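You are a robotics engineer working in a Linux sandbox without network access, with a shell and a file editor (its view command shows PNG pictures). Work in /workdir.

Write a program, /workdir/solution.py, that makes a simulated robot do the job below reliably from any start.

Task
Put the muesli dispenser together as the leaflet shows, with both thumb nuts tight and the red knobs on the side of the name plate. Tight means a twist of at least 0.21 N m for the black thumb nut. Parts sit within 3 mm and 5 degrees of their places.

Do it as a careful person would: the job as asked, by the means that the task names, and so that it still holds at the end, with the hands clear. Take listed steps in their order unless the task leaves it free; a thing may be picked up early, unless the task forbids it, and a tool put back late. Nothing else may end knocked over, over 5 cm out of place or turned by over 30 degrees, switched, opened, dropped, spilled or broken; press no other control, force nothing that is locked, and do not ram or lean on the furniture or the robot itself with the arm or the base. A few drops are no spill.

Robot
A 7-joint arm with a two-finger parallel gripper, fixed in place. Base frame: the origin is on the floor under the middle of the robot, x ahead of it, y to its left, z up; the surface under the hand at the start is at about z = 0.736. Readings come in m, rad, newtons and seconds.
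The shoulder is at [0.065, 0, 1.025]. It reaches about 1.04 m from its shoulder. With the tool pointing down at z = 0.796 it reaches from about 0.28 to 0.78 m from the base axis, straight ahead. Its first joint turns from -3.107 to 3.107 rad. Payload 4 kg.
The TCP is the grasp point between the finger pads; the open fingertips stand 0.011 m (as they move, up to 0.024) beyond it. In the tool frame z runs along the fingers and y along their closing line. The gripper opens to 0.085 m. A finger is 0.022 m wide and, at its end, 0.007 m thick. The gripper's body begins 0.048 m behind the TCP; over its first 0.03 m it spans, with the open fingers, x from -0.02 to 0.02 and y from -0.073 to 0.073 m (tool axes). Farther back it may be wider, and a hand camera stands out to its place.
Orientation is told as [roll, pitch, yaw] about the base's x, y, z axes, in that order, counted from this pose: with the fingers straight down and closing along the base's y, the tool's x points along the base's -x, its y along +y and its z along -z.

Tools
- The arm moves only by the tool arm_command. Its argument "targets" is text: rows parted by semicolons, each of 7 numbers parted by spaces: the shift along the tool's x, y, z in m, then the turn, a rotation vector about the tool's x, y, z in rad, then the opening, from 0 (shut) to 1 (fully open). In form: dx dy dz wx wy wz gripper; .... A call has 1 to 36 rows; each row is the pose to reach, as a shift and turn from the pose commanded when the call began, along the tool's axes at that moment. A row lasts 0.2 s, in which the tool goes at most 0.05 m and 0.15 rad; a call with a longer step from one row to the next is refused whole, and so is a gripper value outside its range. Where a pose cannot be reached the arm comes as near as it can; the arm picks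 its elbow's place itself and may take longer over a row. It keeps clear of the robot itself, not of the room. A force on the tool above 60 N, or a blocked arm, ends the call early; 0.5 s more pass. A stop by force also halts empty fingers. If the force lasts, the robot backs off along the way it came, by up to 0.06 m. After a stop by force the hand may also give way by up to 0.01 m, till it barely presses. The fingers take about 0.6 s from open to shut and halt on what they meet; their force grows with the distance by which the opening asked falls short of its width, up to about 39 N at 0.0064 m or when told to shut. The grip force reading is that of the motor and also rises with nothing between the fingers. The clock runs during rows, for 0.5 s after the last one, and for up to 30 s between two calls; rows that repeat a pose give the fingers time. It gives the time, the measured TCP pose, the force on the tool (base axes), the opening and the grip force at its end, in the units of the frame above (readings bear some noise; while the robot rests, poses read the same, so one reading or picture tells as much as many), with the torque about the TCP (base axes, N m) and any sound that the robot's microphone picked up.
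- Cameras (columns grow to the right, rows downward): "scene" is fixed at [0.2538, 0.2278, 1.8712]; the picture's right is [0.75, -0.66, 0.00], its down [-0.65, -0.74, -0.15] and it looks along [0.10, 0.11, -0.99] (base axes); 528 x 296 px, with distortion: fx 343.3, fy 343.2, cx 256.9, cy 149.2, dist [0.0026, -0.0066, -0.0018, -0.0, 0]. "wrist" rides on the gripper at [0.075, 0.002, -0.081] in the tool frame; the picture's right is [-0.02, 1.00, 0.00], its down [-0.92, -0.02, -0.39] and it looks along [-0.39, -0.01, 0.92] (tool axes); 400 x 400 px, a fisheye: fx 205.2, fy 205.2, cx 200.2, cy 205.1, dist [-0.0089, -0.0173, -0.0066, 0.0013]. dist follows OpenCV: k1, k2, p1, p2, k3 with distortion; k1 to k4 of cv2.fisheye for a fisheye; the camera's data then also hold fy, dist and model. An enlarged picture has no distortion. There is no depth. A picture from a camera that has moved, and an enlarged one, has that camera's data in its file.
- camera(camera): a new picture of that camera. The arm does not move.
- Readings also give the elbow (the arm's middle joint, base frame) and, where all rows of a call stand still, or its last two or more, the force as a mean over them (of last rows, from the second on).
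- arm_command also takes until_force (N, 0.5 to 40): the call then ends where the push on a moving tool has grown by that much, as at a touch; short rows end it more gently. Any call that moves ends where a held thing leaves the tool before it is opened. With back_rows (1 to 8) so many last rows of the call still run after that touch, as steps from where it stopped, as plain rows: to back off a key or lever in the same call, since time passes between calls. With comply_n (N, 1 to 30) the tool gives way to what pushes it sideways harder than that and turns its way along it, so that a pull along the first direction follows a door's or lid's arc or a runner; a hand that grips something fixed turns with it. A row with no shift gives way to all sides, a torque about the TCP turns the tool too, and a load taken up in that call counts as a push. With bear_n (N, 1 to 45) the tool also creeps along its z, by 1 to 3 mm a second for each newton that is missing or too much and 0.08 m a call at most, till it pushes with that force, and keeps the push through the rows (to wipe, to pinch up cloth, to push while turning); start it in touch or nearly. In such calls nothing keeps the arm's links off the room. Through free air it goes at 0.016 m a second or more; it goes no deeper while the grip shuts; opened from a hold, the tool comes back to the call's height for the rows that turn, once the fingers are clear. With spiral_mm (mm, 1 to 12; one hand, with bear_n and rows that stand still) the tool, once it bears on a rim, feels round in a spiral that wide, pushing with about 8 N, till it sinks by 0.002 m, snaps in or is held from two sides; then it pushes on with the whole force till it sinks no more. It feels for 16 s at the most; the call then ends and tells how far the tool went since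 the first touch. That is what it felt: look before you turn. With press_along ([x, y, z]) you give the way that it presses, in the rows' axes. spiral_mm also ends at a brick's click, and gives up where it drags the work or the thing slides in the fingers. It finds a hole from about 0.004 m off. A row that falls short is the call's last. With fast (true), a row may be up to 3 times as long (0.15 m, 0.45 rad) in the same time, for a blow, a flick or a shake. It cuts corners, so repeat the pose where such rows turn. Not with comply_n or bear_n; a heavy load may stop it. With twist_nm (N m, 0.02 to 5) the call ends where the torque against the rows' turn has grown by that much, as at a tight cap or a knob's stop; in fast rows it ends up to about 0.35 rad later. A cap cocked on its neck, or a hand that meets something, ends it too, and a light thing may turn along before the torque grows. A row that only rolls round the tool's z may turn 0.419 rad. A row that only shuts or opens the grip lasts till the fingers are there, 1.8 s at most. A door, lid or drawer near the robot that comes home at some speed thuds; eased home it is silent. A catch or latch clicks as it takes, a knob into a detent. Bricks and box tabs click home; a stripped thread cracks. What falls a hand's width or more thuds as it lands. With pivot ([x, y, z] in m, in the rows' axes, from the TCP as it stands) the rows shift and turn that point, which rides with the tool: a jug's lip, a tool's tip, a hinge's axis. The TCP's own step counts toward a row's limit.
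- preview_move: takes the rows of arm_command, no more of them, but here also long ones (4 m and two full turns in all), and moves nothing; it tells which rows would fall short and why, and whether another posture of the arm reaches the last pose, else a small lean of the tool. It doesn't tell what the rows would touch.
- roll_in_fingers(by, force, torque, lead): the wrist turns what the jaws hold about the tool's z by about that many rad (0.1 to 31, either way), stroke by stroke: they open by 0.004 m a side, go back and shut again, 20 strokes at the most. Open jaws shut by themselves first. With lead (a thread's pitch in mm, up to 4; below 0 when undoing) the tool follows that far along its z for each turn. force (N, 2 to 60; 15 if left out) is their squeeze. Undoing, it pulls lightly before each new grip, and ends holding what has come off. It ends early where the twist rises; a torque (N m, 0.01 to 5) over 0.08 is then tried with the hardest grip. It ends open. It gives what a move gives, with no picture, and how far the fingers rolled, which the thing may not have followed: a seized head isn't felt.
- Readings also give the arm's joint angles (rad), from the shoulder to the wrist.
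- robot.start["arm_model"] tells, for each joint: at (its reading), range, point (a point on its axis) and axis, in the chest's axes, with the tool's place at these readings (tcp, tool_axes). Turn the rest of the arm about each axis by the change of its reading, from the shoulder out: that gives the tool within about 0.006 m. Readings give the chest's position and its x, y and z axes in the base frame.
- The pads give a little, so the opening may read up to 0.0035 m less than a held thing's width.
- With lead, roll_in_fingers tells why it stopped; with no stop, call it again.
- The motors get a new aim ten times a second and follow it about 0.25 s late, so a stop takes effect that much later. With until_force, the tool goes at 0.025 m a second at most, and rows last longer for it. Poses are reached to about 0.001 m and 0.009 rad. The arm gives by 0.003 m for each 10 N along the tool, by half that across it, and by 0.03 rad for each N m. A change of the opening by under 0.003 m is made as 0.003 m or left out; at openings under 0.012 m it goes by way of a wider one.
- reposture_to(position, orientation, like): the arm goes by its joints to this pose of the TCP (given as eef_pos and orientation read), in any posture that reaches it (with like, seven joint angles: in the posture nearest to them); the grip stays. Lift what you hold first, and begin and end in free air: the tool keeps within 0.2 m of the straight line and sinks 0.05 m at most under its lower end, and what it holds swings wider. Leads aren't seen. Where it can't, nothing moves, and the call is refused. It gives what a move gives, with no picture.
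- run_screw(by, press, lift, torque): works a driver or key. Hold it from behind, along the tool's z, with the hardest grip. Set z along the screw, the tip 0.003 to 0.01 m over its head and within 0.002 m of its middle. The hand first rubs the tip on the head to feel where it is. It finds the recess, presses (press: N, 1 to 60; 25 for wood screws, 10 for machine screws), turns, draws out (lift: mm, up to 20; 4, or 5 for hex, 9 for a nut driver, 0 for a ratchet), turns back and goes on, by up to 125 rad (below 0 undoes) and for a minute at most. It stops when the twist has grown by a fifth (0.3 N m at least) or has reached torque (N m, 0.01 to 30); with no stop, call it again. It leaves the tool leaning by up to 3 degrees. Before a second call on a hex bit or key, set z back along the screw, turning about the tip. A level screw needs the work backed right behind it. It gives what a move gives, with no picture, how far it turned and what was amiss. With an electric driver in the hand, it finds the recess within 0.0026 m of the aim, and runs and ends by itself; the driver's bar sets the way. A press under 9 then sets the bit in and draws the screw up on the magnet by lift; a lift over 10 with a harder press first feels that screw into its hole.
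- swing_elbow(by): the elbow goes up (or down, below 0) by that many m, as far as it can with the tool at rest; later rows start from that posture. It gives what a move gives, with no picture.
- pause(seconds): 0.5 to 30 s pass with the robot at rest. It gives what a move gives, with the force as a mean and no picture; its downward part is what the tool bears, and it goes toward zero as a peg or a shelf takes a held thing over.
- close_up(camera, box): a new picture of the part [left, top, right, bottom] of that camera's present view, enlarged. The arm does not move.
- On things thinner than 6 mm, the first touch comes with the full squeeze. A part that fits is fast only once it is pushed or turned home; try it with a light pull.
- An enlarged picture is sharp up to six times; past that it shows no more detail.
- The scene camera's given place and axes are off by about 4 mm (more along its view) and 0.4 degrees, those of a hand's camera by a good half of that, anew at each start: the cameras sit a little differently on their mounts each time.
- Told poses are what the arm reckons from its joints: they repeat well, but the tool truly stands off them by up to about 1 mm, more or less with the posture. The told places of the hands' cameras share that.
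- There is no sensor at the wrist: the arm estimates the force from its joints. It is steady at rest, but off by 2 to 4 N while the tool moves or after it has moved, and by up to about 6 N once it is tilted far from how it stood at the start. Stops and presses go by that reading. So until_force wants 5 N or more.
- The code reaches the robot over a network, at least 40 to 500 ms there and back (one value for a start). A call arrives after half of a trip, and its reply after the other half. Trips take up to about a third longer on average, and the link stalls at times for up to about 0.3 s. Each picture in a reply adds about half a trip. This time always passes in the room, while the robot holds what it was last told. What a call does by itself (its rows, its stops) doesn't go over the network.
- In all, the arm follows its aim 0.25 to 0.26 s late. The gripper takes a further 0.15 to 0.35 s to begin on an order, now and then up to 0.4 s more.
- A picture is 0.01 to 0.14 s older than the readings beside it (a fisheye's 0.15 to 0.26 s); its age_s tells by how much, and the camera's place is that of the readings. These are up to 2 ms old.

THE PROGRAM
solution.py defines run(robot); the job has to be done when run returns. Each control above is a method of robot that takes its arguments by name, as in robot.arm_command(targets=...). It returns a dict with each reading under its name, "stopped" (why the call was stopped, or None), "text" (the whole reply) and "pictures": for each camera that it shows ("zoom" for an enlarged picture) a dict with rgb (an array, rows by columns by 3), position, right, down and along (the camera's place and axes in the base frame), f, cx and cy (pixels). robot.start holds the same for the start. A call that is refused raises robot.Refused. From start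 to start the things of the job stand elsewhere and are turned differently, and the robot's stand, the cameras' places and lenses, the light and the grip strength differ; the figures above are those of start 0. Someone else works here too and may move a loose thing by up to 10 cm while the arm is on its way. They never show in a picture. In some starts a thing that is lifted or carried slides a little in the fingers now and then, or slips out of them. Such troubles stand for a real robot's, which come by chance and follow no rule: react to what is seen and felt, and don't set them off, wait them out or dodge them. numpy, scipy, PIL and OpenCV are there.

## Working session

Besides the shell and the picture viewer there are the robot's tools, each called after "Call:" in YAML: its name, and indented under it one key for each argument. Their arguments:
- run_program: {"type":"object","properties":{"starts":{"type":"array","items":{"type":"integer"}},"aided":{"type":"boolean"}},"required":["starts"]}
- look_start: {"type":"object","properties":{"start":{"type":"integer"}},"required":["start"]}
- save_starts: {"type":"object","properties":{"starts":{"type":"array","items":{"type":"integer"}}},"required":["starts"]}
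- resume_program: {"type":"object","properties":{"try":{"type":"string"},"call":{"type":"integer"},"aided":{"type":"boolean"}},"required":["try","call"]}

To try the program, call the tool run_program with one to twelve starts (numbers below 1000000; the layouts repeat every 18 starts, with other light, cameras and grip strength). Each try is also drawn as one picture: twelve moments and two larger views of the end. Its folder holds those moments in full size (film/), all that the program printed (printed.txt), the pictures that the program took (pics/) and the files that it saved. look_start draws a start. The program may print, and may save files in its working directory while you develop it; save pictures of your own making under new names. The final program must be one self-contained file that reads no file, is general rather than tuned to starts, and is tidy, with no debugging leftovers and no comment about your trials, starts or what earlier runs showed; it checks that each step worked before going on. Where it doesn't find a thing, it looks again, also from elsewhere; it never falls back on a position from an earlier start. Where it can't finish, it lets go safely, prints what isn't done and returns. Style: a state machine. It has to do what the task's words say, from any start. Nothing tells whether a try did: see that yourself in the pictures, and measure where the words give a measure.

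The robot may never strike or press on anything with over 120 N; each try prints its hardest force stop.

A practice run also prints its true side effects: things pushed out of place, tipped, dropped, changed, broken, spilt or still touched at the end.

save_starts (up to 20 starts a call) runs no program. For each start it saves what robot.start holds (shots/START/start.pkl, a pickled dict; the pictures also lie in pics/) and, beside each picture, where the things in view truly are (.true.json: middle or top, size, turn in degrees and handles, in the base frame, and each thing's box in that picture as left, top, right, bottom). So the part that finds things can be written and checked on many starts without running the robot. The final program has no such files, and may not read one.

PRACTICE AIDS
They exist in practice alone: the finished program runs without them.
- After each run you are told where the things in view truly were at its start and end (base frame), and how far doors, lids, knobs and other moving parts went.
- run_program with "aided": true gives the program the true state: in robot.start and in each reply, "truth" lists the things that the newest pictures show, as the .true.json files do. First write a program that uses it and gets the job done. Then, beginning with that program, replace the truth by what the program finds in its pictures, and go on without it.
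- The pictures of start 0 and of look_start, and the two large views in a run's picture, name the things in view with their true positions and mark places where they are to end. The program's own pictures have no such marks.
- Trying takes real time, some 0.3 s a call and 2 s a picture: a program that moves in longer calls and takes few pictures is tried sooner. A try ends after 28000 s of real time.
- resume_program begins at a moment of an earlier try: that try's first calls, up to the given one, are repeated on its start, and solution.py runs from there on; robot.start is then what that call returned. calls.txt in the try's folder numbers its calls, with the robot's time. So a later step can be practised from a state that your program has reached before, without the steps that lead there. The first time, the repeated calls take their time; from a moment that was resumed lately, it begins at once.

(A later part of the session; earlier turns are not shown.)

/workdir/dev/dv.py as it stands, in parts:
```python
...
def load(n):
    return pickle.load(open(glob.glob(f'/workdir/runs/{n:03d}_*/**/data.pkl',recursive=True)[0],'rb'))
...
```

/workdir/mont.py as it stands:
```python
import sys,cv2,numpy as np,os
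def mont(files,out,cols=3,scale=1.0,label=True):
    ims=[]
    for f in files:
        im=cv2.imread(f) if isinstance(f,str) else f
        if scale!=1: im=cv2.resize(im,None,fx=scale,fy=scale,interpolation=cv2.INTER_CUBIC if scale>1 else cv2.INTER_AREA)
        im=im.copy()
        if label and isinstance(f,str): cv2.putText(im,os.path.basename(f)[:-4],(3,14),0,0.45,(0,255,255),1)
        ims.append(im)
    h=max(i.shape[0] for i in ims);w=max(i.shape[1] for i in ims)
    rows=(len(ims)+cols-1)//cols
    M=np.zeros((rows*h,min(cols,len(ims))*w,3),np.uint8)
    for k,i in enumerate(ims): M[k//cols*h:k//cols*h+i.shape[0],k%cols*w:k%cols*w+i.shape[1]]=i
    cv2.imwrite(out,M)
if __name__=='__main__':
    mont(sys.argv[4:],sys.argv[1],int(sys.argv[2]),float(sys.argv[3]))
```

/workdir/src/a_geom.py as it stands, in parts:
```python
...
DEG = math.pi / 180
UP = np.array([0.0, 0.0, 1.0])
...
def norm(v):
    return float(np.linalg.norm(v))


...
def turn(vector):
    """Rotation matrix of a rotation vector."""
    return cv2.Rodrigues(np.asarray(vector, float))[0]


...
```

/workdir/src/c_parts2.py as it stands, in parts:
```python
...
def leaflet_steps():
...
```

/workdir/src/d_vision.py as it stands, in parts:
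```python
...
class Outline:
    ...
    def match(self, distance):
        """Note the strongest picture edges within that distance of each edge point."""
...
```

```bash
cd /workdir && sed -n '/== grasp \[pan\]/,/== plan/p' runs/027_start243/log.txt | head -30 | cut -c1-170; sed -n 48,64p runs/026_start243/calls.txt | tr '\n' ';'; cat dev/slips.py | head -30
```

```text
== grasp [pan] call 53 cpu 33
   c54 t115 arm_ 10 [260.4 394.2 770.2] F [2. 2. 4.] Tz 0.07 w19.8 g0 q3567 [-0.2  0.2  0.6  0.5]  
   c55 t117 arm_ [260.5 394.2 770.2] F [1. 1. 2.] Tz 0.08 w2.9 g33 q3567 [-0.2  0.2  0.6  0.5]  
== lift [pan] call 55 cpu 33
   c56 t119 arm_ [260.8 394.3 829.9] F [ 1.  0. -3.] Tz 0.01 w2.9 g33 q3567 [-0.2  0.2  0.7  0.5]  
  fit_load2 pan 0.79/171 moved [2.3 0.1 0.6] [-0.2 -0.5  0.2] true [-0.4  0.   0.2] tilt 0/0.2 yaw -0.2 
== bring [pan] call 59 cpu 35
## NEWPLACE pan [552. 161. 805.] yaw -74.0 tilt 1 call 60
   c60 t129 arm_ [502.  144.3 826.1] F [0. 0. 2.] Tz 0.03 w2.9 g33 q3567 [-0.1  0.1  0.8  1.4]  
== align [pan] call 60 cpu 35
  fit_load3 pan 0.78/167 moved [ 2.4 -0.1  0.8] [-0.2 -0.3  0. ] true [ 0.1 -0.2 -0. ] tilt 1/0.4 yaw 0.1 
  fit_stand4 base 0.59/297 moved [-0.1 -0.2  0. ] [ 0. -0.  0.] true [ 0.3 -0.5 -0.8] tilt 0/0.0 yaw 0.3 
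  OFF [-0.  -0.6 42.4] [ 0.1  0.4 -0.3] 
   c64 t135 arm_ [501.5 143.9 800.7] F [-1.  0.  1.] Tz 0.08 w2.9 g33 q3567 [-0.1  0.1  0.7  1.4]  
  fit_load5 pan 0.81/170 moved [ 2.5 -0.1  0.5] [-0.1 -0.2  0. ] true [-0.  -0.1 -0.7] tilt 0/0.2 yaw -0.4 
  fit_stand6 base 0.57/232 moved [ 0.3 -0.4  0.3] [ 0.  0. -0.] true [ 0.1 -0.9 -0.5] tilt 0/0.0 yaw 0.3 
  OFF [ 0.5 -0.8 17.5] [-0.2  0.   0.3] 
   c68 t141 arm_ [501.  143.  801.9] F [ 1. -1. -1.] Tz 0.03 w2.9 g33 q3567 [-0.1  0.1  0.7  1.4]  
  fit_load7 pan 0.78/171 moved [ 2.4 -0.1  0.5] [-0.1 -0.2  0. ] true [ 0.4 -0.3 -0.3] tilt 1/0.5 yaw 0.1 
  fit_stand8 base 0.56/238 moved [ 0.1 -0.5  0.3] [ 0.   0.  -0.1] true [ 0.1 -0.8 -0.5] tilt 0/0.0 yaw 0.2 
  OFF [-0.5  0.1 17.9] [ 0.  -0.5 -0.2] 
== insert [pan] call 71 cpu 45
   c72 t147 arm_ 8 [499.5 145.3 805.1] F [ 2. -1. -0.] Tz 0.18 w2.9 g33 q3567 [-0.2  0.1  0.8  1.4]  
   c73 t149 arm_ 8 [498.8 145.4 796.2] F [2. 1. 1.] Tz 0.18 w2.9 g33 q3567 [-0.1  0.1  0.8  1.4]  
   c74 t150 arm_ 8 [504.3 143.4 797.5] F [-0.  0. -0.] Tz 0.15 w2.9 g33 q3567 [-0.2  0.1  0.8  1.5]  
   c75 t153 arm_ 8 [502.1 143.5 787.8] F [ 1. -1.  2.] Tz 0.08 w2.9 g33 q3567 [-0.1  0.1  0.7  1.4]  
   c76 t154 arm_ 8 [500.9 143.4 786.4] F [1. 1. 1.] Tz 0.07 w2.9 g33 q3567 [-0.1  0.1  0.7  1.4]  
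  fit_load9 pan 0.82/146 moved [ 2.2 -0.3  0.4] [-0.1 -0.4  0.2] true [ 0.5 -0.1 -0.7] tilt 0/0.2 yaw 0.5 
  fit_stand10 base 0.77/232 moved [ 0.3 -0.4  0.6] [ 0. -0. -0.] true [ 0.2 -1.  -0.3] tilt 0/0.0 yaw 0.3 
  OFF [-0.2  0.   2.3] [-0.2  0.   0.2] 
48 98.9 s close_up;49 99.2 s close_up;50 102.2 s arm_command;51 102.4 s close_up;52 102.7 s close_up;53 103.0 s close_up;54 106.9 s arm_command;55 108.6 s arm_command;56 110.7 s arm_command;57 110.8 s close_up;58 111.1 s close_up;59 111.4 s close_up;60 114.7 s arm_command;61 116.4 s arm_command;62 120.0 s arm_command;63 123.2 s arm_command;64 123.4 s close_up;import re,sys,glob
for f in sorted(glob.glob('/workdir/runs/%s_*/log.txt'%sys.argv[1])):
    st=''; z0=t0=None; Ls=open(f).read().split('\n')
    for i,l in enumerate(Ls):
        m=re.match(r'== (\w+) \[(.*?)\]',l)
        if m: st,name=m.groups()
        m=re.match(r'\s+c(\d+) t(\d+) \w+.*?\[\s*([-\d.]+)\s+([-\d.]+)\s+([-\d.]+)',l)
        if m:
            p=[float(x) for x in m.groups()]
            if st=='grasp': p0=p
            if 'left the tool' in l:
                nx=[x for x in Ls[i:i+40] if x.startswith('## NEWPLACE '+name.split()[-1])][:1]
                print(f.split('/')[-2],name,st,re.search(r'row \d+',l).group(),'dt %d dz %.0f dxy %.0f'%(p[1]-p0[1],p[4]-p0[4],((p[2]-p0[2])**2+(p[3]-p0[3])**2)**.5),' '.join(nx[0].split()[3:-2]) if nx else '')
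```

```bash
cd /workdir && cat > dev/slips2.py <<'EOF'
import re,sys,glob,numpy as np
rows=[]
for f in sorted(glob.glob('/workdir/runs/0[12]*/log.txt')):
    st=''; Ls=open(f).read().split('\n')
    for i,l in enumerate(Ls):
        m=re.match(r'== (\w+) \[(.*?)\]',l)
        if m: st,name=m.groups()
        m=re.match(r'\s+c(\d+) t(\d+) \w+.*?\[\s*([-\d.]+)\s+([-\d.]+)\s+([-\d.]+)',l)
        if m:
            p=[float(x) for x in m.groups()]
            if st=='grasp': p0=p
            if 'left the tool' in l:
                k=name.split()[-1]
                nx=[x for x in Ls[i:i+40] if x.startswith('## NEWPLACE '+k) or x.startswith('  found '+k)][:1]
                s=''
                if nx:
                    c=np.array(re.search(r'\[(.*?)\]',nx[0]).group(1).split(),float); t=re.search(r'(tilt|lean) (\d+)',nx[0]).group(2)
                    r=np.array(p[2:4])-(60,0); r/=np.linalg.norm(r); d=c[:2]-p[2:4]
                    s='out %.0f side %.0f t%s'%(d@r,d@(-r[1],r[0]),t)
                rows.append('%s %s %s dt%d dz%.0f dxy%.0f %s'%(k,f.split('/')[-2][:3]+f.split('/')[-2][9:],st[:4],p[1]-p0[1],p[4]-p0[4],np.hypot(p[2]-p0[2],p[3]-p0[3]),s))
print('\n'.join(sorted(rows)))
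EOF
python3 dev/slips2.py | paste - - | column -t -s$'\t'
```

```text
bash: column: command not found
```

```bash
cd /workdir && python3 mont.py tmp/a.png 3 1 runs/026_start243/pics/05[2-9]_zoom.png runs/026_start243/pics/06[0-7]_zoom.png; ls runs/026_start243/pics | sed -n 50,76p | grep png | tr '\n' ' '
```

```text
052_zoom.png 058_zoom.png 059_zoom.png 060_zoom.png 062_zoom.png 063_zoom.png 064_zoom.png 069_zoom.png 070_zoom.png 071_zoom.png 078_zoom.png 080_zoom.png 082_zoom.png 085_zoom.png 
```

View /workdir/tmp/a.png

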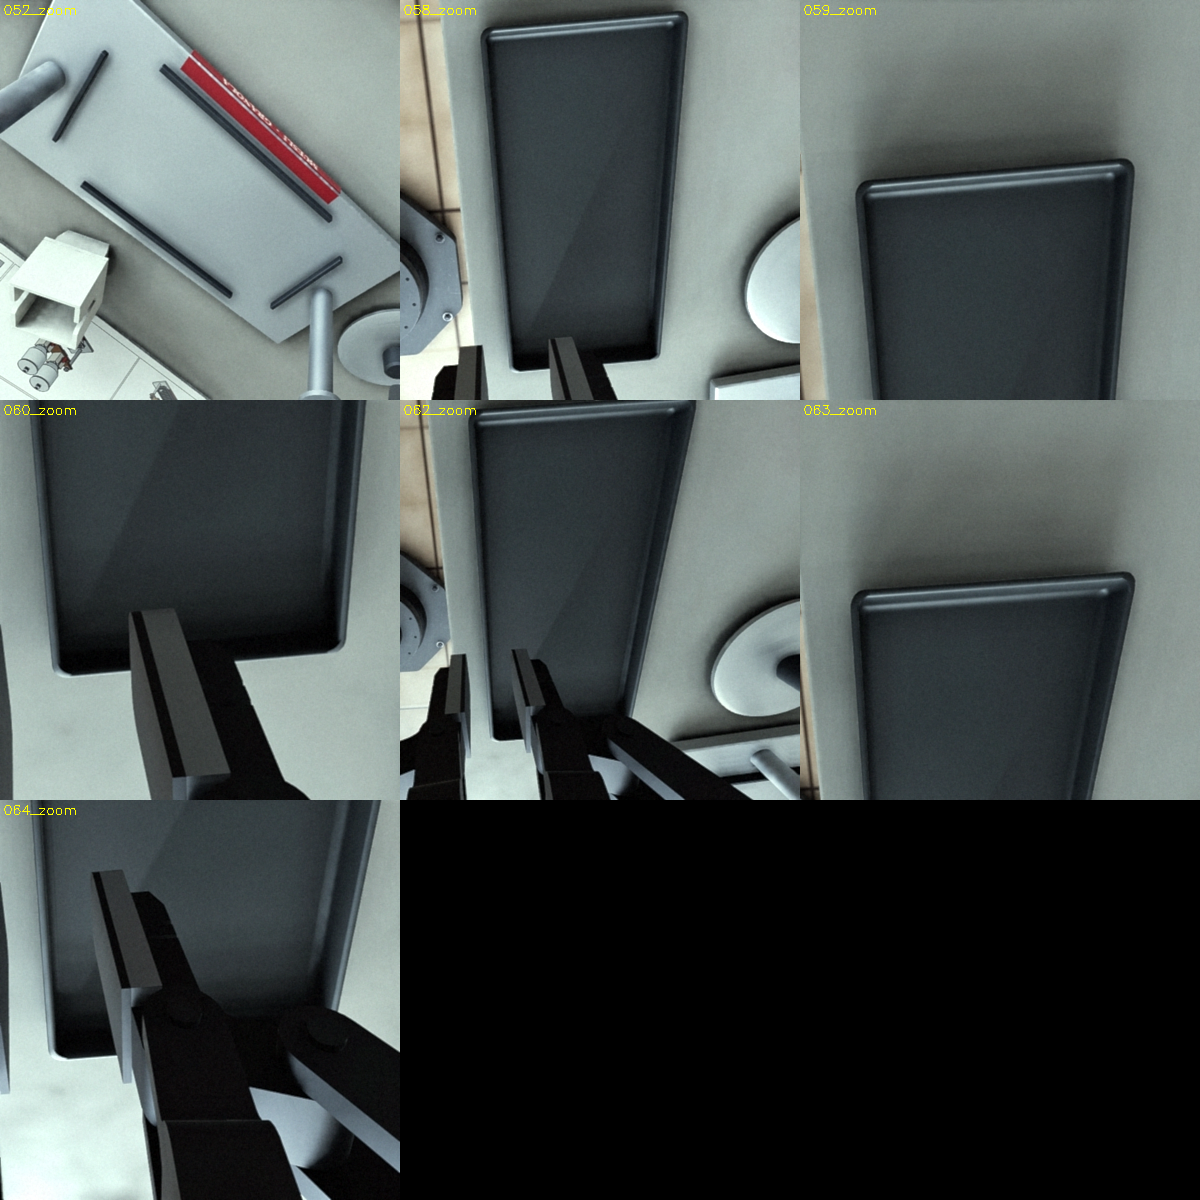

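```bash
cd /workdir && python3 dev/slips2.py | paste - -; grep -h "grip pan" runs/02[245]*/log.txt | awk '{$1=$2=$3=$5=$6=$7=""; print}' | sort | uniq -c | sort -k4 -n | head -40 | paste - - | cut -c1-130
```

```text
chute 017115 brin dt4 dz170 dxy21 out 48 side -1 t36	chute 019148 brin dt6 dz169 dxy83 out 82 side 67 t90
chute 019152 lift dt2 dz59 dxy1 out -7 side 57 t90	chute 020165 lift dt2 dz58 dxy1 out -1 side -117 t90
chute 024213 lift dt2 dz48 dxy0 out -1 side 2 t0	chute 025230 brin dt5 dz171 dxy6 out 113 side 70 t90
deck 01418 brin dt6 dz177 dxy168 out -48 side -33 t38	deck 019148 lift dt2 dz59 dxy1 out -2 side 2 t0
deck 019150 brin dt6 dz170 dxy1 out -7 side 17 t0	deck 022192 brin dt4 dz135 dxy1 out -2 side 1 t0
deck 025224 lift dt1 dz60 dxy1 out -2 side -1 t0	grate 0102 set_ dt4 dz32 dxy1 
grate 015115 set_ dt46 dz34 dxy3 out -70 side 38 t0	grate 017115 brin dt4 dz158 dxy0 out 46 side -35 t0
grate 017122 lift dt1 dz56 dxy1 out -72 side 42 t0	grate 024219 lift dt2 dz60 dxy0 out -52 side 54 t0
grate 025231 lift dt2 dz55 dxy1 out -49 side 66 t0	grate 027243 brin dt7 dz157 dxy1 out -86 side 11 t0
grate 027243 lift dt2 dz52 dxy0 	hopper 018131 brin dt8 dz370 dxy226 out -2 side 217 t90
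hopper 018137 lift dt2 dz58 dxy0 out 46 side -108 t90	hopper 020173 brin dt11 dz210 dxy22 out 5 side -89 t62
hopper 022181 set_ dt7 dz250 dxy55 out -85 side 156 t90	hopper 024203 brin dt8 dz356 dxy152 out 56 side 35 t0
lid 016108 brin dt9 dz371 dxy149 out 2 side -29 t0	lid 016108 lift dt2 dz59 dxy1 out -1 side -0 t0
lid 016108 lift dt2 dz61 dxy0 out -15 side -3 t0	lid 018136 brin dt7 dz352 dxy111 out 22 side 1 t0
lid 019146 lift dt1 dz56 dxy0 out -1 side -1 t0	lid 019150 brin dt7 dz278 dxy1 out 1 side 0 t0
lid 019150 lift dt2 dz55 dxy0 out 1 side -0 t0	lid 020168 brin dt7 dz220 dxy0 out 3 side -1 t0
lid 020170 brin dt5 dz164 dxy0 out -1 side -1 t0	lid 020170 brin dt5 dz202 dxy3 out 2 side -0 t0
lid 020173 brin dt6 dz164 dxy1 out -4 side 2 t0	nut 015108 star dt20 dz149 dxy566 out 153 side -74 t90
nut 016111 lift dt2 dz60 dxy1 out 18 side 42 t0	nut 017122 set_ dt5 dz29 dxy1 out -38 side 15 t90
nut 022194 lift dt2 dz60 dxy0 out -33 side 14 t180	pan 01418 lift dt1 dz60 dxy1 out 29 side -32 t0
pan 01423 brin dt8 dz170 dxy175 out 4 side 107 t19	pan 015111 alig dt14 dz34 dxy377 out -47 side 17 t0
pan 016111 brin dt8 dz137 dxy376 out -45 side 12 t2	pan 016111 lift dt3 dz60 dxy1 out -35 side 8 t0
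pan 019148 lift dt1 dz58 dxy2 out -40 side 26 t0	pan 019150 brin dt10 dz147 dxy384 out -52 side 4 t3
pan 024212 lift dt2 dz60 dxy1 out -30 side 24 t0	pan 024213 lift dt2 dz55 dxy0 out 31 side -39 t0
pan 024219 brin dt6 dz172 dxy113 out -85 side 71 t0	wheel 016114 lift dt2 dz54 dxy0 out 40 side 5 t0
wheel 018131 brin dt10 dz191 dxy240 out -119 side -44 t60	wheel 018131 lift dt2 dz61 dxy0 out -25 side -23 t0
wheel 018135 lift dt2 dz55 dxy1 out 23 side -29 t0	wheel 018137 set_ dt7 dz179 dxy80 out -175 side -84 t120
wheel 018138 brin dt4 dz169 dxy3 out 86 side -9 t90	wheel 018138 brin dt5 dz162 dxy1 out -14 side 68 t180
wheel 019146 brin dt6 dz186 dxy80 out -24 side 6 t0	wheel 020170 brin dt4 dz153 dxy1 out 25 side -20 t0
wheel 022185 lift dt2 dz52 dxy0 out -11 side 15 t120	wheel 022185 lift dt2 dz58 dxy1 out -47 side 16 t60
wheel 022192 set_ dt8 dz177 dxy21 out 89 side -39 t180	wheel 024203 brin dt4 dz150 dxy1 out -16 side 20 t0
wheel 024216 lift dt1 dz57 dxy0 out 6 side -37 t0	wheel 025227 lift dt2 dz60 dxy1 out 15 side -6 t60
wheel 025230 set_ dt9 dz169 dxy92 out 48 side -100 t180	
      1    0.00    [ 11. 349. 775. 0. -0. 59.]	      1    0.00    [ 14. 393. 773. 0. 0. 52.]
      1    0.00    [ 14. 393. 774. 0. -0. 52.]	      1    0.00    [ 14. 395. 774. 0. -0. 52.]
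      1    0.00    [ 15. 347. 762. 0. -0. 65.]	      1    0.00    [ 15. 348. 762. 0. -0. 65.]
      1    0.00    [ 45. 478. 773. 0. -0. 30.]	      1    0.00    [ 51. 417. 776. 0. -0. 50.]
      1    0.00    [ 52. 325. 763. 0. 0. 63.]	      1    0.00    [ 52. 434. 767. 0. 0. 52.]
      2    0.00    [ 52. 435. 769. 0. 0. 52.]	      1    0.10    [ 53. 446. 774. -5. -1. 49.]
      1    0.00    [ 54. 463. 779. 0. 0. 60.]	      1    0.10    [ 55. 461. 771. 0. -0. 3.]
      2    0.00    [ 55. 482. 779. 0. -0. 34.]	      1    0.00    [ 56. 407. 779. 0. 0. 54.]
      1    0.00    [ 56. 547. 771. 0. 0. 4.]	      1    0.00    [ 59. 404. 771. 0. 0. 78.]
      1    0.00    [ 62. 346. 777. 0. -0. 39.]	      2    0.00    [ 63. 443. 771. 0. -0. 38.]
      1    0.00    [ 71. 403. 777. 0. -0. 53.]	      1    0.00    [ 72. 404. 777. 0. -0. 52.]
      1    0.00    [ 72. 507. 780. -4. -2. 67.]	      1    0.00    [ 72. 509. 781. -13. 3. 67.]
      1    0.10    [ 72. 509. 781. -14. 3. -113.]	      1    0.00    [ 73. 508. 788. -16. -1. -114.]
      1    0.00    [ 74. 461. 779. 0. 0. 50.]	      1    0.00    [ 75. 459. 765. 0. 0. 57.]
      1    0.00    [ 75. 468. 765. 0. 0. -124.]	      1    0.00    [ 76. 461. 765. 0. -0. 57.]
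      1    0.00    [ 76. 461. 766. 0. -0. -125.]	      1    0.00    [ 76. 462. 766. 0. 0. 56.]
      1    0.00    [ 87. 498. 763. 0. 0. 68.]	      2    0.00    [ 87. 495. 762. 0. 0. 68.]
      1    0.00    [ 88. 473. 766. 0. -0. 24.]	      1    0.00    [ 88. 474. 767. 0. -0. 23.]
      1    0.00    [ 88. 475. 767. 0. -0. 24.]	      1    0.00    [ 90. 429. 764. 0. -0. 41.]
      1    0.00    [ 90. 430. 764. 0. 0. -140.]	      1    0.00    [ 90. 430. 766. 0. -0. 41.]
```

```bash
cd /workdir && sed -n 30,76p src/c_parts.py; cat > dev/offs.py <<'EOF'
from lib import *
import re
S={}
for d in sorted(sum([glob.glob('/workdir/runs/%s_*/rec.pkl'%a) for a in sys.argv[1:]],[])):
    D=pickle.load(open(d,'rb')); T=D['truth']; name=d.split('/')[-2]; log=open(d[:-7]+'log.txt').read()
    if 'ACCEPT grate' not in log: continue
    b,p,g=[T[k][-1][1] for k in ('base','pan','grate')]
    R=turn(UP*b['yaw']*DEG); po=(np.array(p['centre'])-b['centre'])@R*1e3; go=(np.array(g['centre'])-b['centre'])@R*1e3
    bu=D['rec'][-1]['built']
    if 'grate' not in bu: 
        a=np.array(re.search(r'ACCEPT grate \[(.*?)\]',log).group(1).split(),float); bg=bu['pan'][:2,3]*1e3+bu['pan'][:2,:2]@a[:2]
    else: bg=bu['grate'][:2,3]*1e3
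    S[name]=np.r_[po[:2],go[:2],bu['pan'][:2,3]*1e3,bg]
    if max(norm(go[:2]),norm((go-po)[:2]))>1.9: print(name,S[name].round(1))
A=np.array(list(S.values())); print(len(A),'sd',A.std(0).round(2),'rel',(A[:,2:4]-A[:,:2]).std(0).round(2),'belief err',(A[:,4:]-A[:,:4]).std(0).round(2))
EOF
cd dev; python3 offs.py 018 019 020 022 024 025 027; sed -n '/== align \[grate\]/,$p' ../runs/027_start235/log.txt | grep -v "^  File\|^    " | cut -c1-150 | head -40
```

```text
        shape.drum(4, (STUD_TOP - 2, STUD_TOP), place=post, top_radius=3, spacing=2)
    return shape


def pan_shape():
    """The very rim mirrors the ground, so the pan is drawn a little smaller than it is."""
    shape = Shape(7, blur=2.0, glossy=True)
    for z, k in itertools.product((1.5, PAN_TOP - 1.5), (4, 12)):
        rim = np.roll(level(oblong(107.7, 52.7, 4.2), z), k, 0)
        shape.edge(rim[:8], radius=1.5, spacing=3)
        shape.edge(rim[7:9], radius=1.5)
    section = [(109.2, 1.5), (108.7, 0.4), (107.7, 0), (107, 0), (107, 17.6), (107.7, 18), (108.7, 17.6), (109.2, 16.5)]
    rings = np.array([level(oblong(half, half - 55, half - 103.5), z) for half, z in section])
    shape.solid(np.vstack([level(oblong(108, 53, 4), z) for z in (0, PAN_FLOOR)]), DARK)
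    for k in range(4):
        for run in (np.arange(4 * k, 4 * k + 4), np.arange(4 * k - 1, 4 * k + 1)):
            shape.solid(rings[:, run].reshape(-1, 3), DARK)
    return shape


def grate_shape():
    shape = Shape(3, blur=1.2)
    shape.solid(np.vstack([level(oblong(103.5, 48.5, 11), z) for z in (9.5, 11.5)]), PLAIN)
    shape.edge(level(oblong(102, 47.3, 11), 10.5), closed=True, radius=1.5, always=True)
    for side in SIDES:
        shape.block((side * (TAB_X - 1.5), side * (TAB_X + 1.5)), (-16, 16), (11, TAB_TOP - 0.6), rounding=0.7)
        for foot in SIDES:
            shape.drum(2.8, (0, 9), place=frame((side * 94.3, foot * 43.2, 0)), spacing=4)
        # The bars stand off centre, so each half is drawn for one of the two ways round.
        for x in np.arange(-93, 97, 9):
            shape.edge([(side * x, 0, 11), (side * x, side * 42, 11)], radius=1.0, always=True, spacing=42)
    return shape


def deck_shape():
    shape = Shape(4)
    height = (0.2, DECK_TOP - 0.3)
    shape.block((-34.2, 34.2), (-37.8, 37.8), height, RED)
    for side in SIDES:
        shape.block((side * 81.8, side * 99.7), (-37.8, 37.8), height, RED)
        shape.block((side * 99.7, side * 152.9), (-17.9, 17.9), height, RED)
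        for rim in SIDES:
            shape.block((side * 34.2, side * 81.8), (rim * 23.8, rim * 37.8), height, RED)
        shape.drum(4.45, (DECK_TOP - 2, DECK_TOP - 0.25), DARK, frame((side * POST_X, 0, 0)), 4.45, 1.5)
    return shape


018_start141 [0.  0.  1.6 1.2 0.1 0.7 0.4 1. ]
019_start145 [-1.4 -0.3  0.9 -0.5  0.3 -0.1  0.7 -1.8]
019_start150 [-0.5 -0.9 -2.7 -0.8  0.2 -0.2  0.3 -0.2]
020_start170 [0.7 0.7 0.7 2.1 0.4 0.9 0.7 1.8]
020_start173 [ 0.   0.   2.2 -2.3  0.8 -0.7  2.5 -1.3]
024_start212 [ 1.4  0.   0.6  2.1  0.3 -0.3  0.5  0.9]
025_start223 [ 0.2 -1.   0.8  1.2  0.4 -1.   0.2  1. ]
027_start235 [-0.9  0.5 -1.7  1.  -0.3  1.2 -1.4  0.5]
67 sd [0.66 0.57 0.81 0.75 0.47 0.53 0.6  0.65] rel [0.82 0.83] belief err [0.67 0.51 0.55 0.5 ]
== align [grate] call 105 cpu 49
  fit_load18 grate 0.85/680 moved [ 0.1  0.1 -1.2] [ 0.3 -0.5  0.2] true [ 0.3  0.  -1.7] tilt 0/0.1 yaw 0.1 
  fit_stand19 base 0.73/139 moved [-0.7 -0.7 -0.2] [-0.   0.  -0.1] true [-0.3 -0.1 -0.2] tilt 0/0.0 yaw -0.2 
  OFF [-0.2 -1.1 44.6] [0.1 0.  0.3] 
   c109 t209 arm_ [519.1 284.3 819.8] F [ 1.  1. -0.] Tz 0.01 w3.2 g17 q3567 [ 0.8  0.1  1.1 -1.9]  
  fit_load20 grate 0.91/674 moved [ 0.1 -0.3 -1.2] [ 0.3 -0.6 -0. ] true [-0.   0.  -1.9] tilt 0/0.2 yaw 0.4 
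  fit_stand21 base 0.87/248 moved [-0.5 -0.6 -0.4] [-0.  0. -0.] true [-0.2  0.1 -0.4] tilt 0/0.0 yaw -0.1 
  OFF [-0.1  0.2 18.5] [ 0.2 -0.1 -0.4] 
== insert [grate] call 112 cpu 50
   c113 t213 arm_ 8 [519.  284.1 804.7] F [ 1. -0. -1.] Tz 0.00 w3.2 g18 q3567 [ 0.8  0.1  1.1 -1.9]  
   c114 t214 arm_ 8 [519.7 283.7 801.4] F [ 0.  1. -1.] Tz -0.01 w3.2 g17 q3567 [ 0.8  0.1  1.1 -1.9]  
  fit_load22 grate 0.93/678 moved [-0.  -0.1 -1.3] [ 0.2 -0.5 -0. ] true [ 0.5 -0.2 -1.7] tilt 0/0.2 yaw -0.1 
  fit_stand23 base 0.74/319 moved [-0.7 -0.6 -0.7] [ 0.  0. -0.] true [-0.5 -0.  -0.7] tilt 0/0.0 yaw -0.1 
  OFF [-0.8  0.7  0. ] [-0.1  0.2  0.1] 
== release [grate] call 117 cpu 50
   c118 t218 arm_ [519.5 283.5 800.9] F [0. 2. 0.] Tz 0.01 w14.9 g0 q3567 [ 0.8  0.1  1.1 -1.9]  
   c119 t220 arm_ [518.9 283.2 850.8] F [1. 0. 0.] Tz -0.19 w14.9 g0 q3567 [ 0.8  0.1  1.1 -1.9]  
== check [grate] call 119 cpu 50
  fit_stand24 base 0.92/461 moved [-0.9 -0.4 -0.6] [ 0.   0.  -0.1] true [-0.8  0.1 -0.6] tilt 0/0.0 yaw -0.2 
  fit_seated25 grate 0.93/667 moved [ 1.1  0.7 -0.1] [-0. -0. -0.] true [-0.3  0.  -1.7] tilt 0/0.0 yaw -0.1 
== accept [grate] call 122 cpu 51
  ACCEPT grate [-1.1 -0.7 -0.1] askew 0.1 drift 1.5
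Traceback (most recent call last):
<run_path>._Stop

END real 245
```

```bash
cd /workdir/dev && python3 - <<'EOF'
from lib import *
for name in ('019_start150','020_start173','024_start212','018_start141'):
    D=pickle.load(open('/workdir/runs/%s/rec.pkl'%name,'rb')); T=D['truth']; steps=leaflet_steps()
    c0=[r['call'] for r in D['rec'] if r['state']=='accept' and r['left']==12][0]
    print(name,'accept at',c0)
    for k in ('base','pan','grate'):
        last=None;o=[]
        for n,t in T[k]:
            if n>=c0-12 and t['centre']!=last:
                last=t['centre']; r=[r for r in D['rec'] if r['call']<n][-1]; o.append('%d:%s/%d %s'%(n,r['state'][:5],r['left'],[round(x*1e3) for x in last[:2]]))
        print(' ',k,*o[:9])
EOF
grep -n "!!\|ACCEPT grate" ../runs/019_start150/log.txt ../runs/020_start173/log.txt | cut -c9-110
```

```text
019_start150 accept at 207
  base 195:align/12 [487, 250] 312:tight/10 [486, 250]
  pan 195:align/12 [487, 250] 312:tight/10 [486, 250] 373:bring/8 [485, 250]
  grate 195:align/12 [486, 249] 198:inser/12 [487, 250] 199:inser/12 [487, 250] 203:relea/12 [485, 252] 337:start/9 [485, 253] 338:start/9 [484, 252]
020_start173 accept at 125
  base 113:align/12 [575, 112]
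  pan 113:align/12 [575, 112]
  grate 113:align/12 [575, 110] 116:inser/12 [575, 110] 117:inser/12 [575, 110] 121:relea/12 [574, 110] 181:start/10 [575, 110] 212:tight/10 [574, 110] 271:start/9 [574, 109]
024_start212 accept at 144
  base 132:align/12 [487, 348] 339:tight/9 [486, 348] 353:tight/9 [486, 347]
  pan 132:align/12 [488, 347] 199:start/10 [487, 347] 360:tight/9 [487, 346]
  grate 132:align/12 [487, 347] 135:inser/12 [488, 348] 136:inser/12 [489, 349] 140:relea/12 [489, 348] 199:start/10 [488, 348]
018_start141 accept at 123
  base 111:align/12 [380, 429] 197:start/10 [379, 428] 198:retry/10 [378, 428] 201:align/10 [379, 428] 202:align/10 [376, 429] 222:start/10 [375, 429] 361:tight/9 [375, 428]
  pan 111:align/12 [380, 429] 197:start/10 [379, 428] 198:retry/10 [378, 428] 201:align/10 [378, 428] 202:align/10 [376, 429] 241:tight/10 [375, 429] 353:tight/9 [375, 428]
  grate 111:align/12 [380, 430] 114:inser/12 [381, 430] 115:inser/12 [381, 430] 197:start/10 [380, 429] 198:retry/10 [379, 428] 201:align/10 [379, 429] 202:align/10 [377, 430] 337:tight/9 [377, 429] 377:tight/9 [377, 428]
019_start150/log.txt:57:!! TROUBLE bring pan stopped in row 23: the held thing left the tool; the comm
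019_start150/log.txt:137:!! TROUBLE bring grate test drop
019_start150/log.txt:179:!! TROUBLE align grate the part has slid too far in the fingers
019_start150/log.txt:231:  ACCEPT grate [ 0.  0. -0.] askew 0.1
019_start150/log.txt:252:!! TROUBLE bring deck test drop
019_start150/log.txt:450:!! TROUBLE bring left chute test drop
019_start150/log.txt:528:!! TROUBLE plan right chute there is no way to take the right chute
019_start150/log.txt:571:!! TROUBLE bring right chute test drop
019_start150/log.txt:659:!! TROUBLE bring left wheel test drop
019_start150/log.txt:754:!! TROUBLE bring right wheel test drop
019_start150/log.txt:858:!! TROUBLE bring left hopper test drop
019_start150/log.txt:1006:!! TROUBLE lift left lid stopped in row 6: the held thing left the tool; the
019_start150/log.txt:1037:!! TROUBLE bring left lid test drop
019_start150/log.txt:1066:!! TROUBLE bring left lid stopped in row 9: the held thing left the tool; th
019_start150/log.txt:1140:!! TROUBLE bring right lid test drop
020_start173/log.txt:134:  ACCEPT grate [ 1.8 -0.6  0.1] askew 0.2
020_start173/log.txt:660:!! TROUBLE bring right hopper stopped in row 7: the held thing left the tool;
020_start173/log.txt:754:!! TROUBLE bring left lid stopped in row 5: the held thing left the tool; the
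```

```bash
cd /workdir && python3 mont.py tmp/a.png 8 0.4 $(ls runs/026_start241/pics/*zoom.png | sed -n 30,93p) && python3 mont.py tmp/b.png 5 0.6 $(ls runs/026_start235/pics/*zoom.png | sed -n 56,75p)
```

```text
(no output)
```

View /workdir/tmp/a.png

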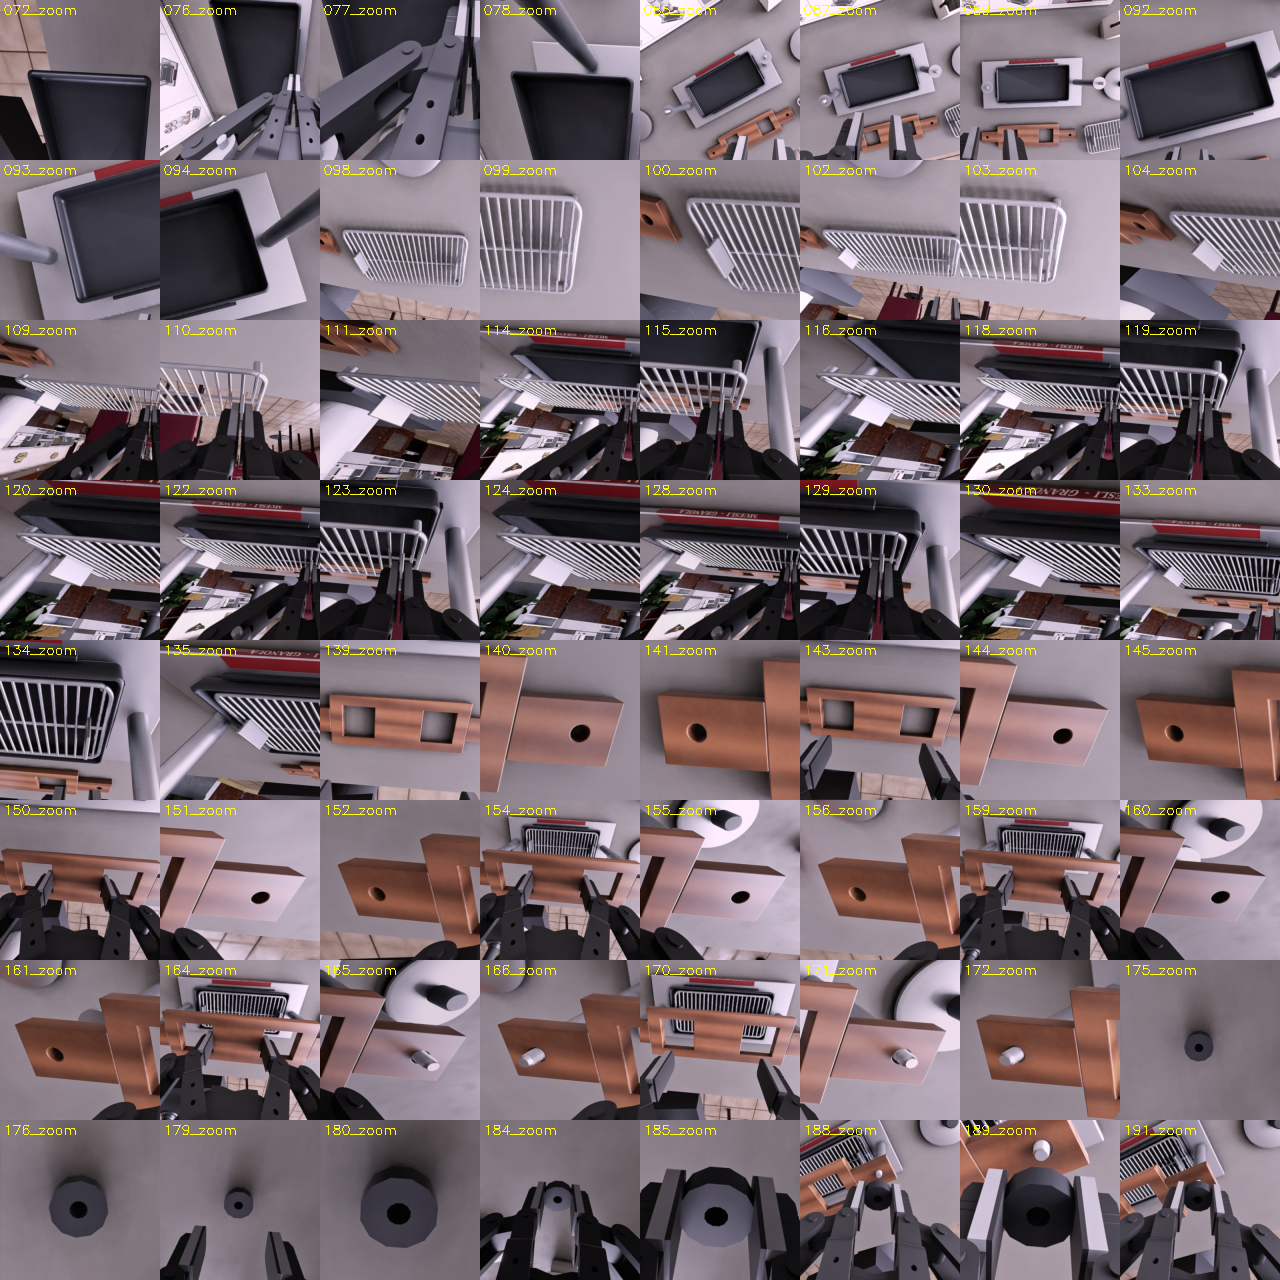

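View /workdir/tmp/b.png

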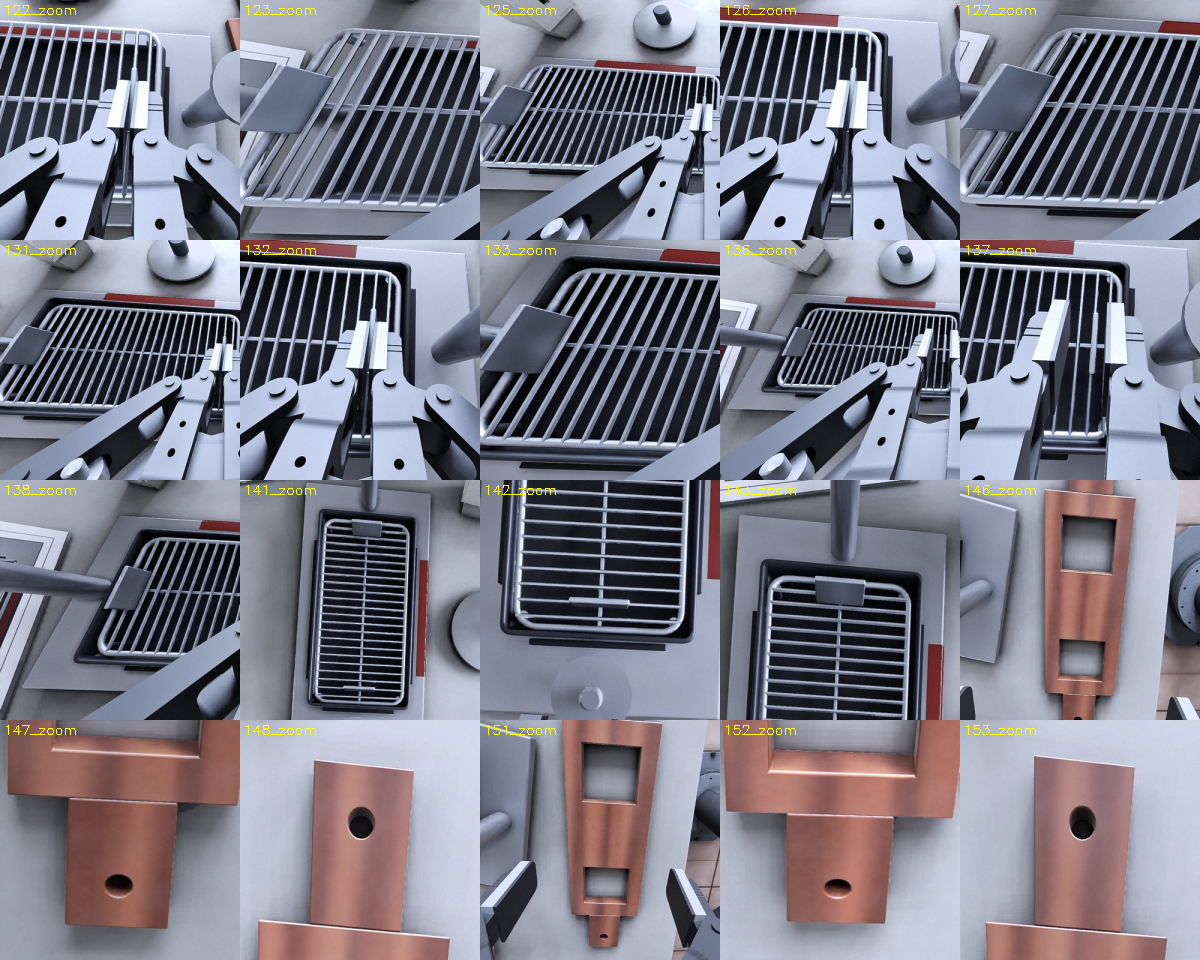

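```bash
cd /workdir && ls && wc -l src/*.py && cat mk.sh && ls dev | head -80
```

```text
__pycache__
dev
lg.sh
mk.sh
mont.py
pics
runs
shots
solution.py
src
st.sh
start0
tmp
   102 src/a_geom.py
   202 src/b_shape.py
   195 src/c_parts.py
   157 src/c_parts2.py
   295 src/d_vision.py
   216 src/e_search.py
   204 src/f_arm.py
   218 src/g_plan.py
   746 src/h_job.py
  2335 total
#!/bin/bash
cd /workdir; export LC_ALL=C
cat src/*.py > solution.py
if [ "$1" != final ]; then cat dev/hook.py "$@" >> solution.py; fi
python3 -m py_compile solution.py && wc -l solution.py
acc.py
cand.py
cand2.py
cand3.py
ck.py
cov.py
det.py
drop.py
drops.py
dv.py
e1.py
e10.py
e11.py
e12.py
e13.py
e14.py
e15.py
e16.py
e17.py
e18.py
e19.py
e2.py
e20.py
e21.py
e22.py
e23.py
e24.py
e25.py
e26.py
e27.py
e3.py
e4.py
e5.py
e6.py
e7.py
e8.py
e9.py
fd.py
fd2.py
few.py
fing.py
first.py
hook.py
hp.py
hp2.py
ih.py
ih2.py
ih3.py
ih4.py
leaf.py
leaf2.py
leaf3.py
lf.py
lib.py
mc.py
mc2.py
mc3.py
mc4.py
mdl.py
mem.py
nuth.py
nuth2.py
nuth3.py
nutq.py
nutq2.py
nutq3.py
offs.py
pan.py
pan3.py
pl.py
plot.py
r203.py
raw.py
rel.py
rp.py
seq.py
slid.py
slips.py
slips2.py
sub.py
```

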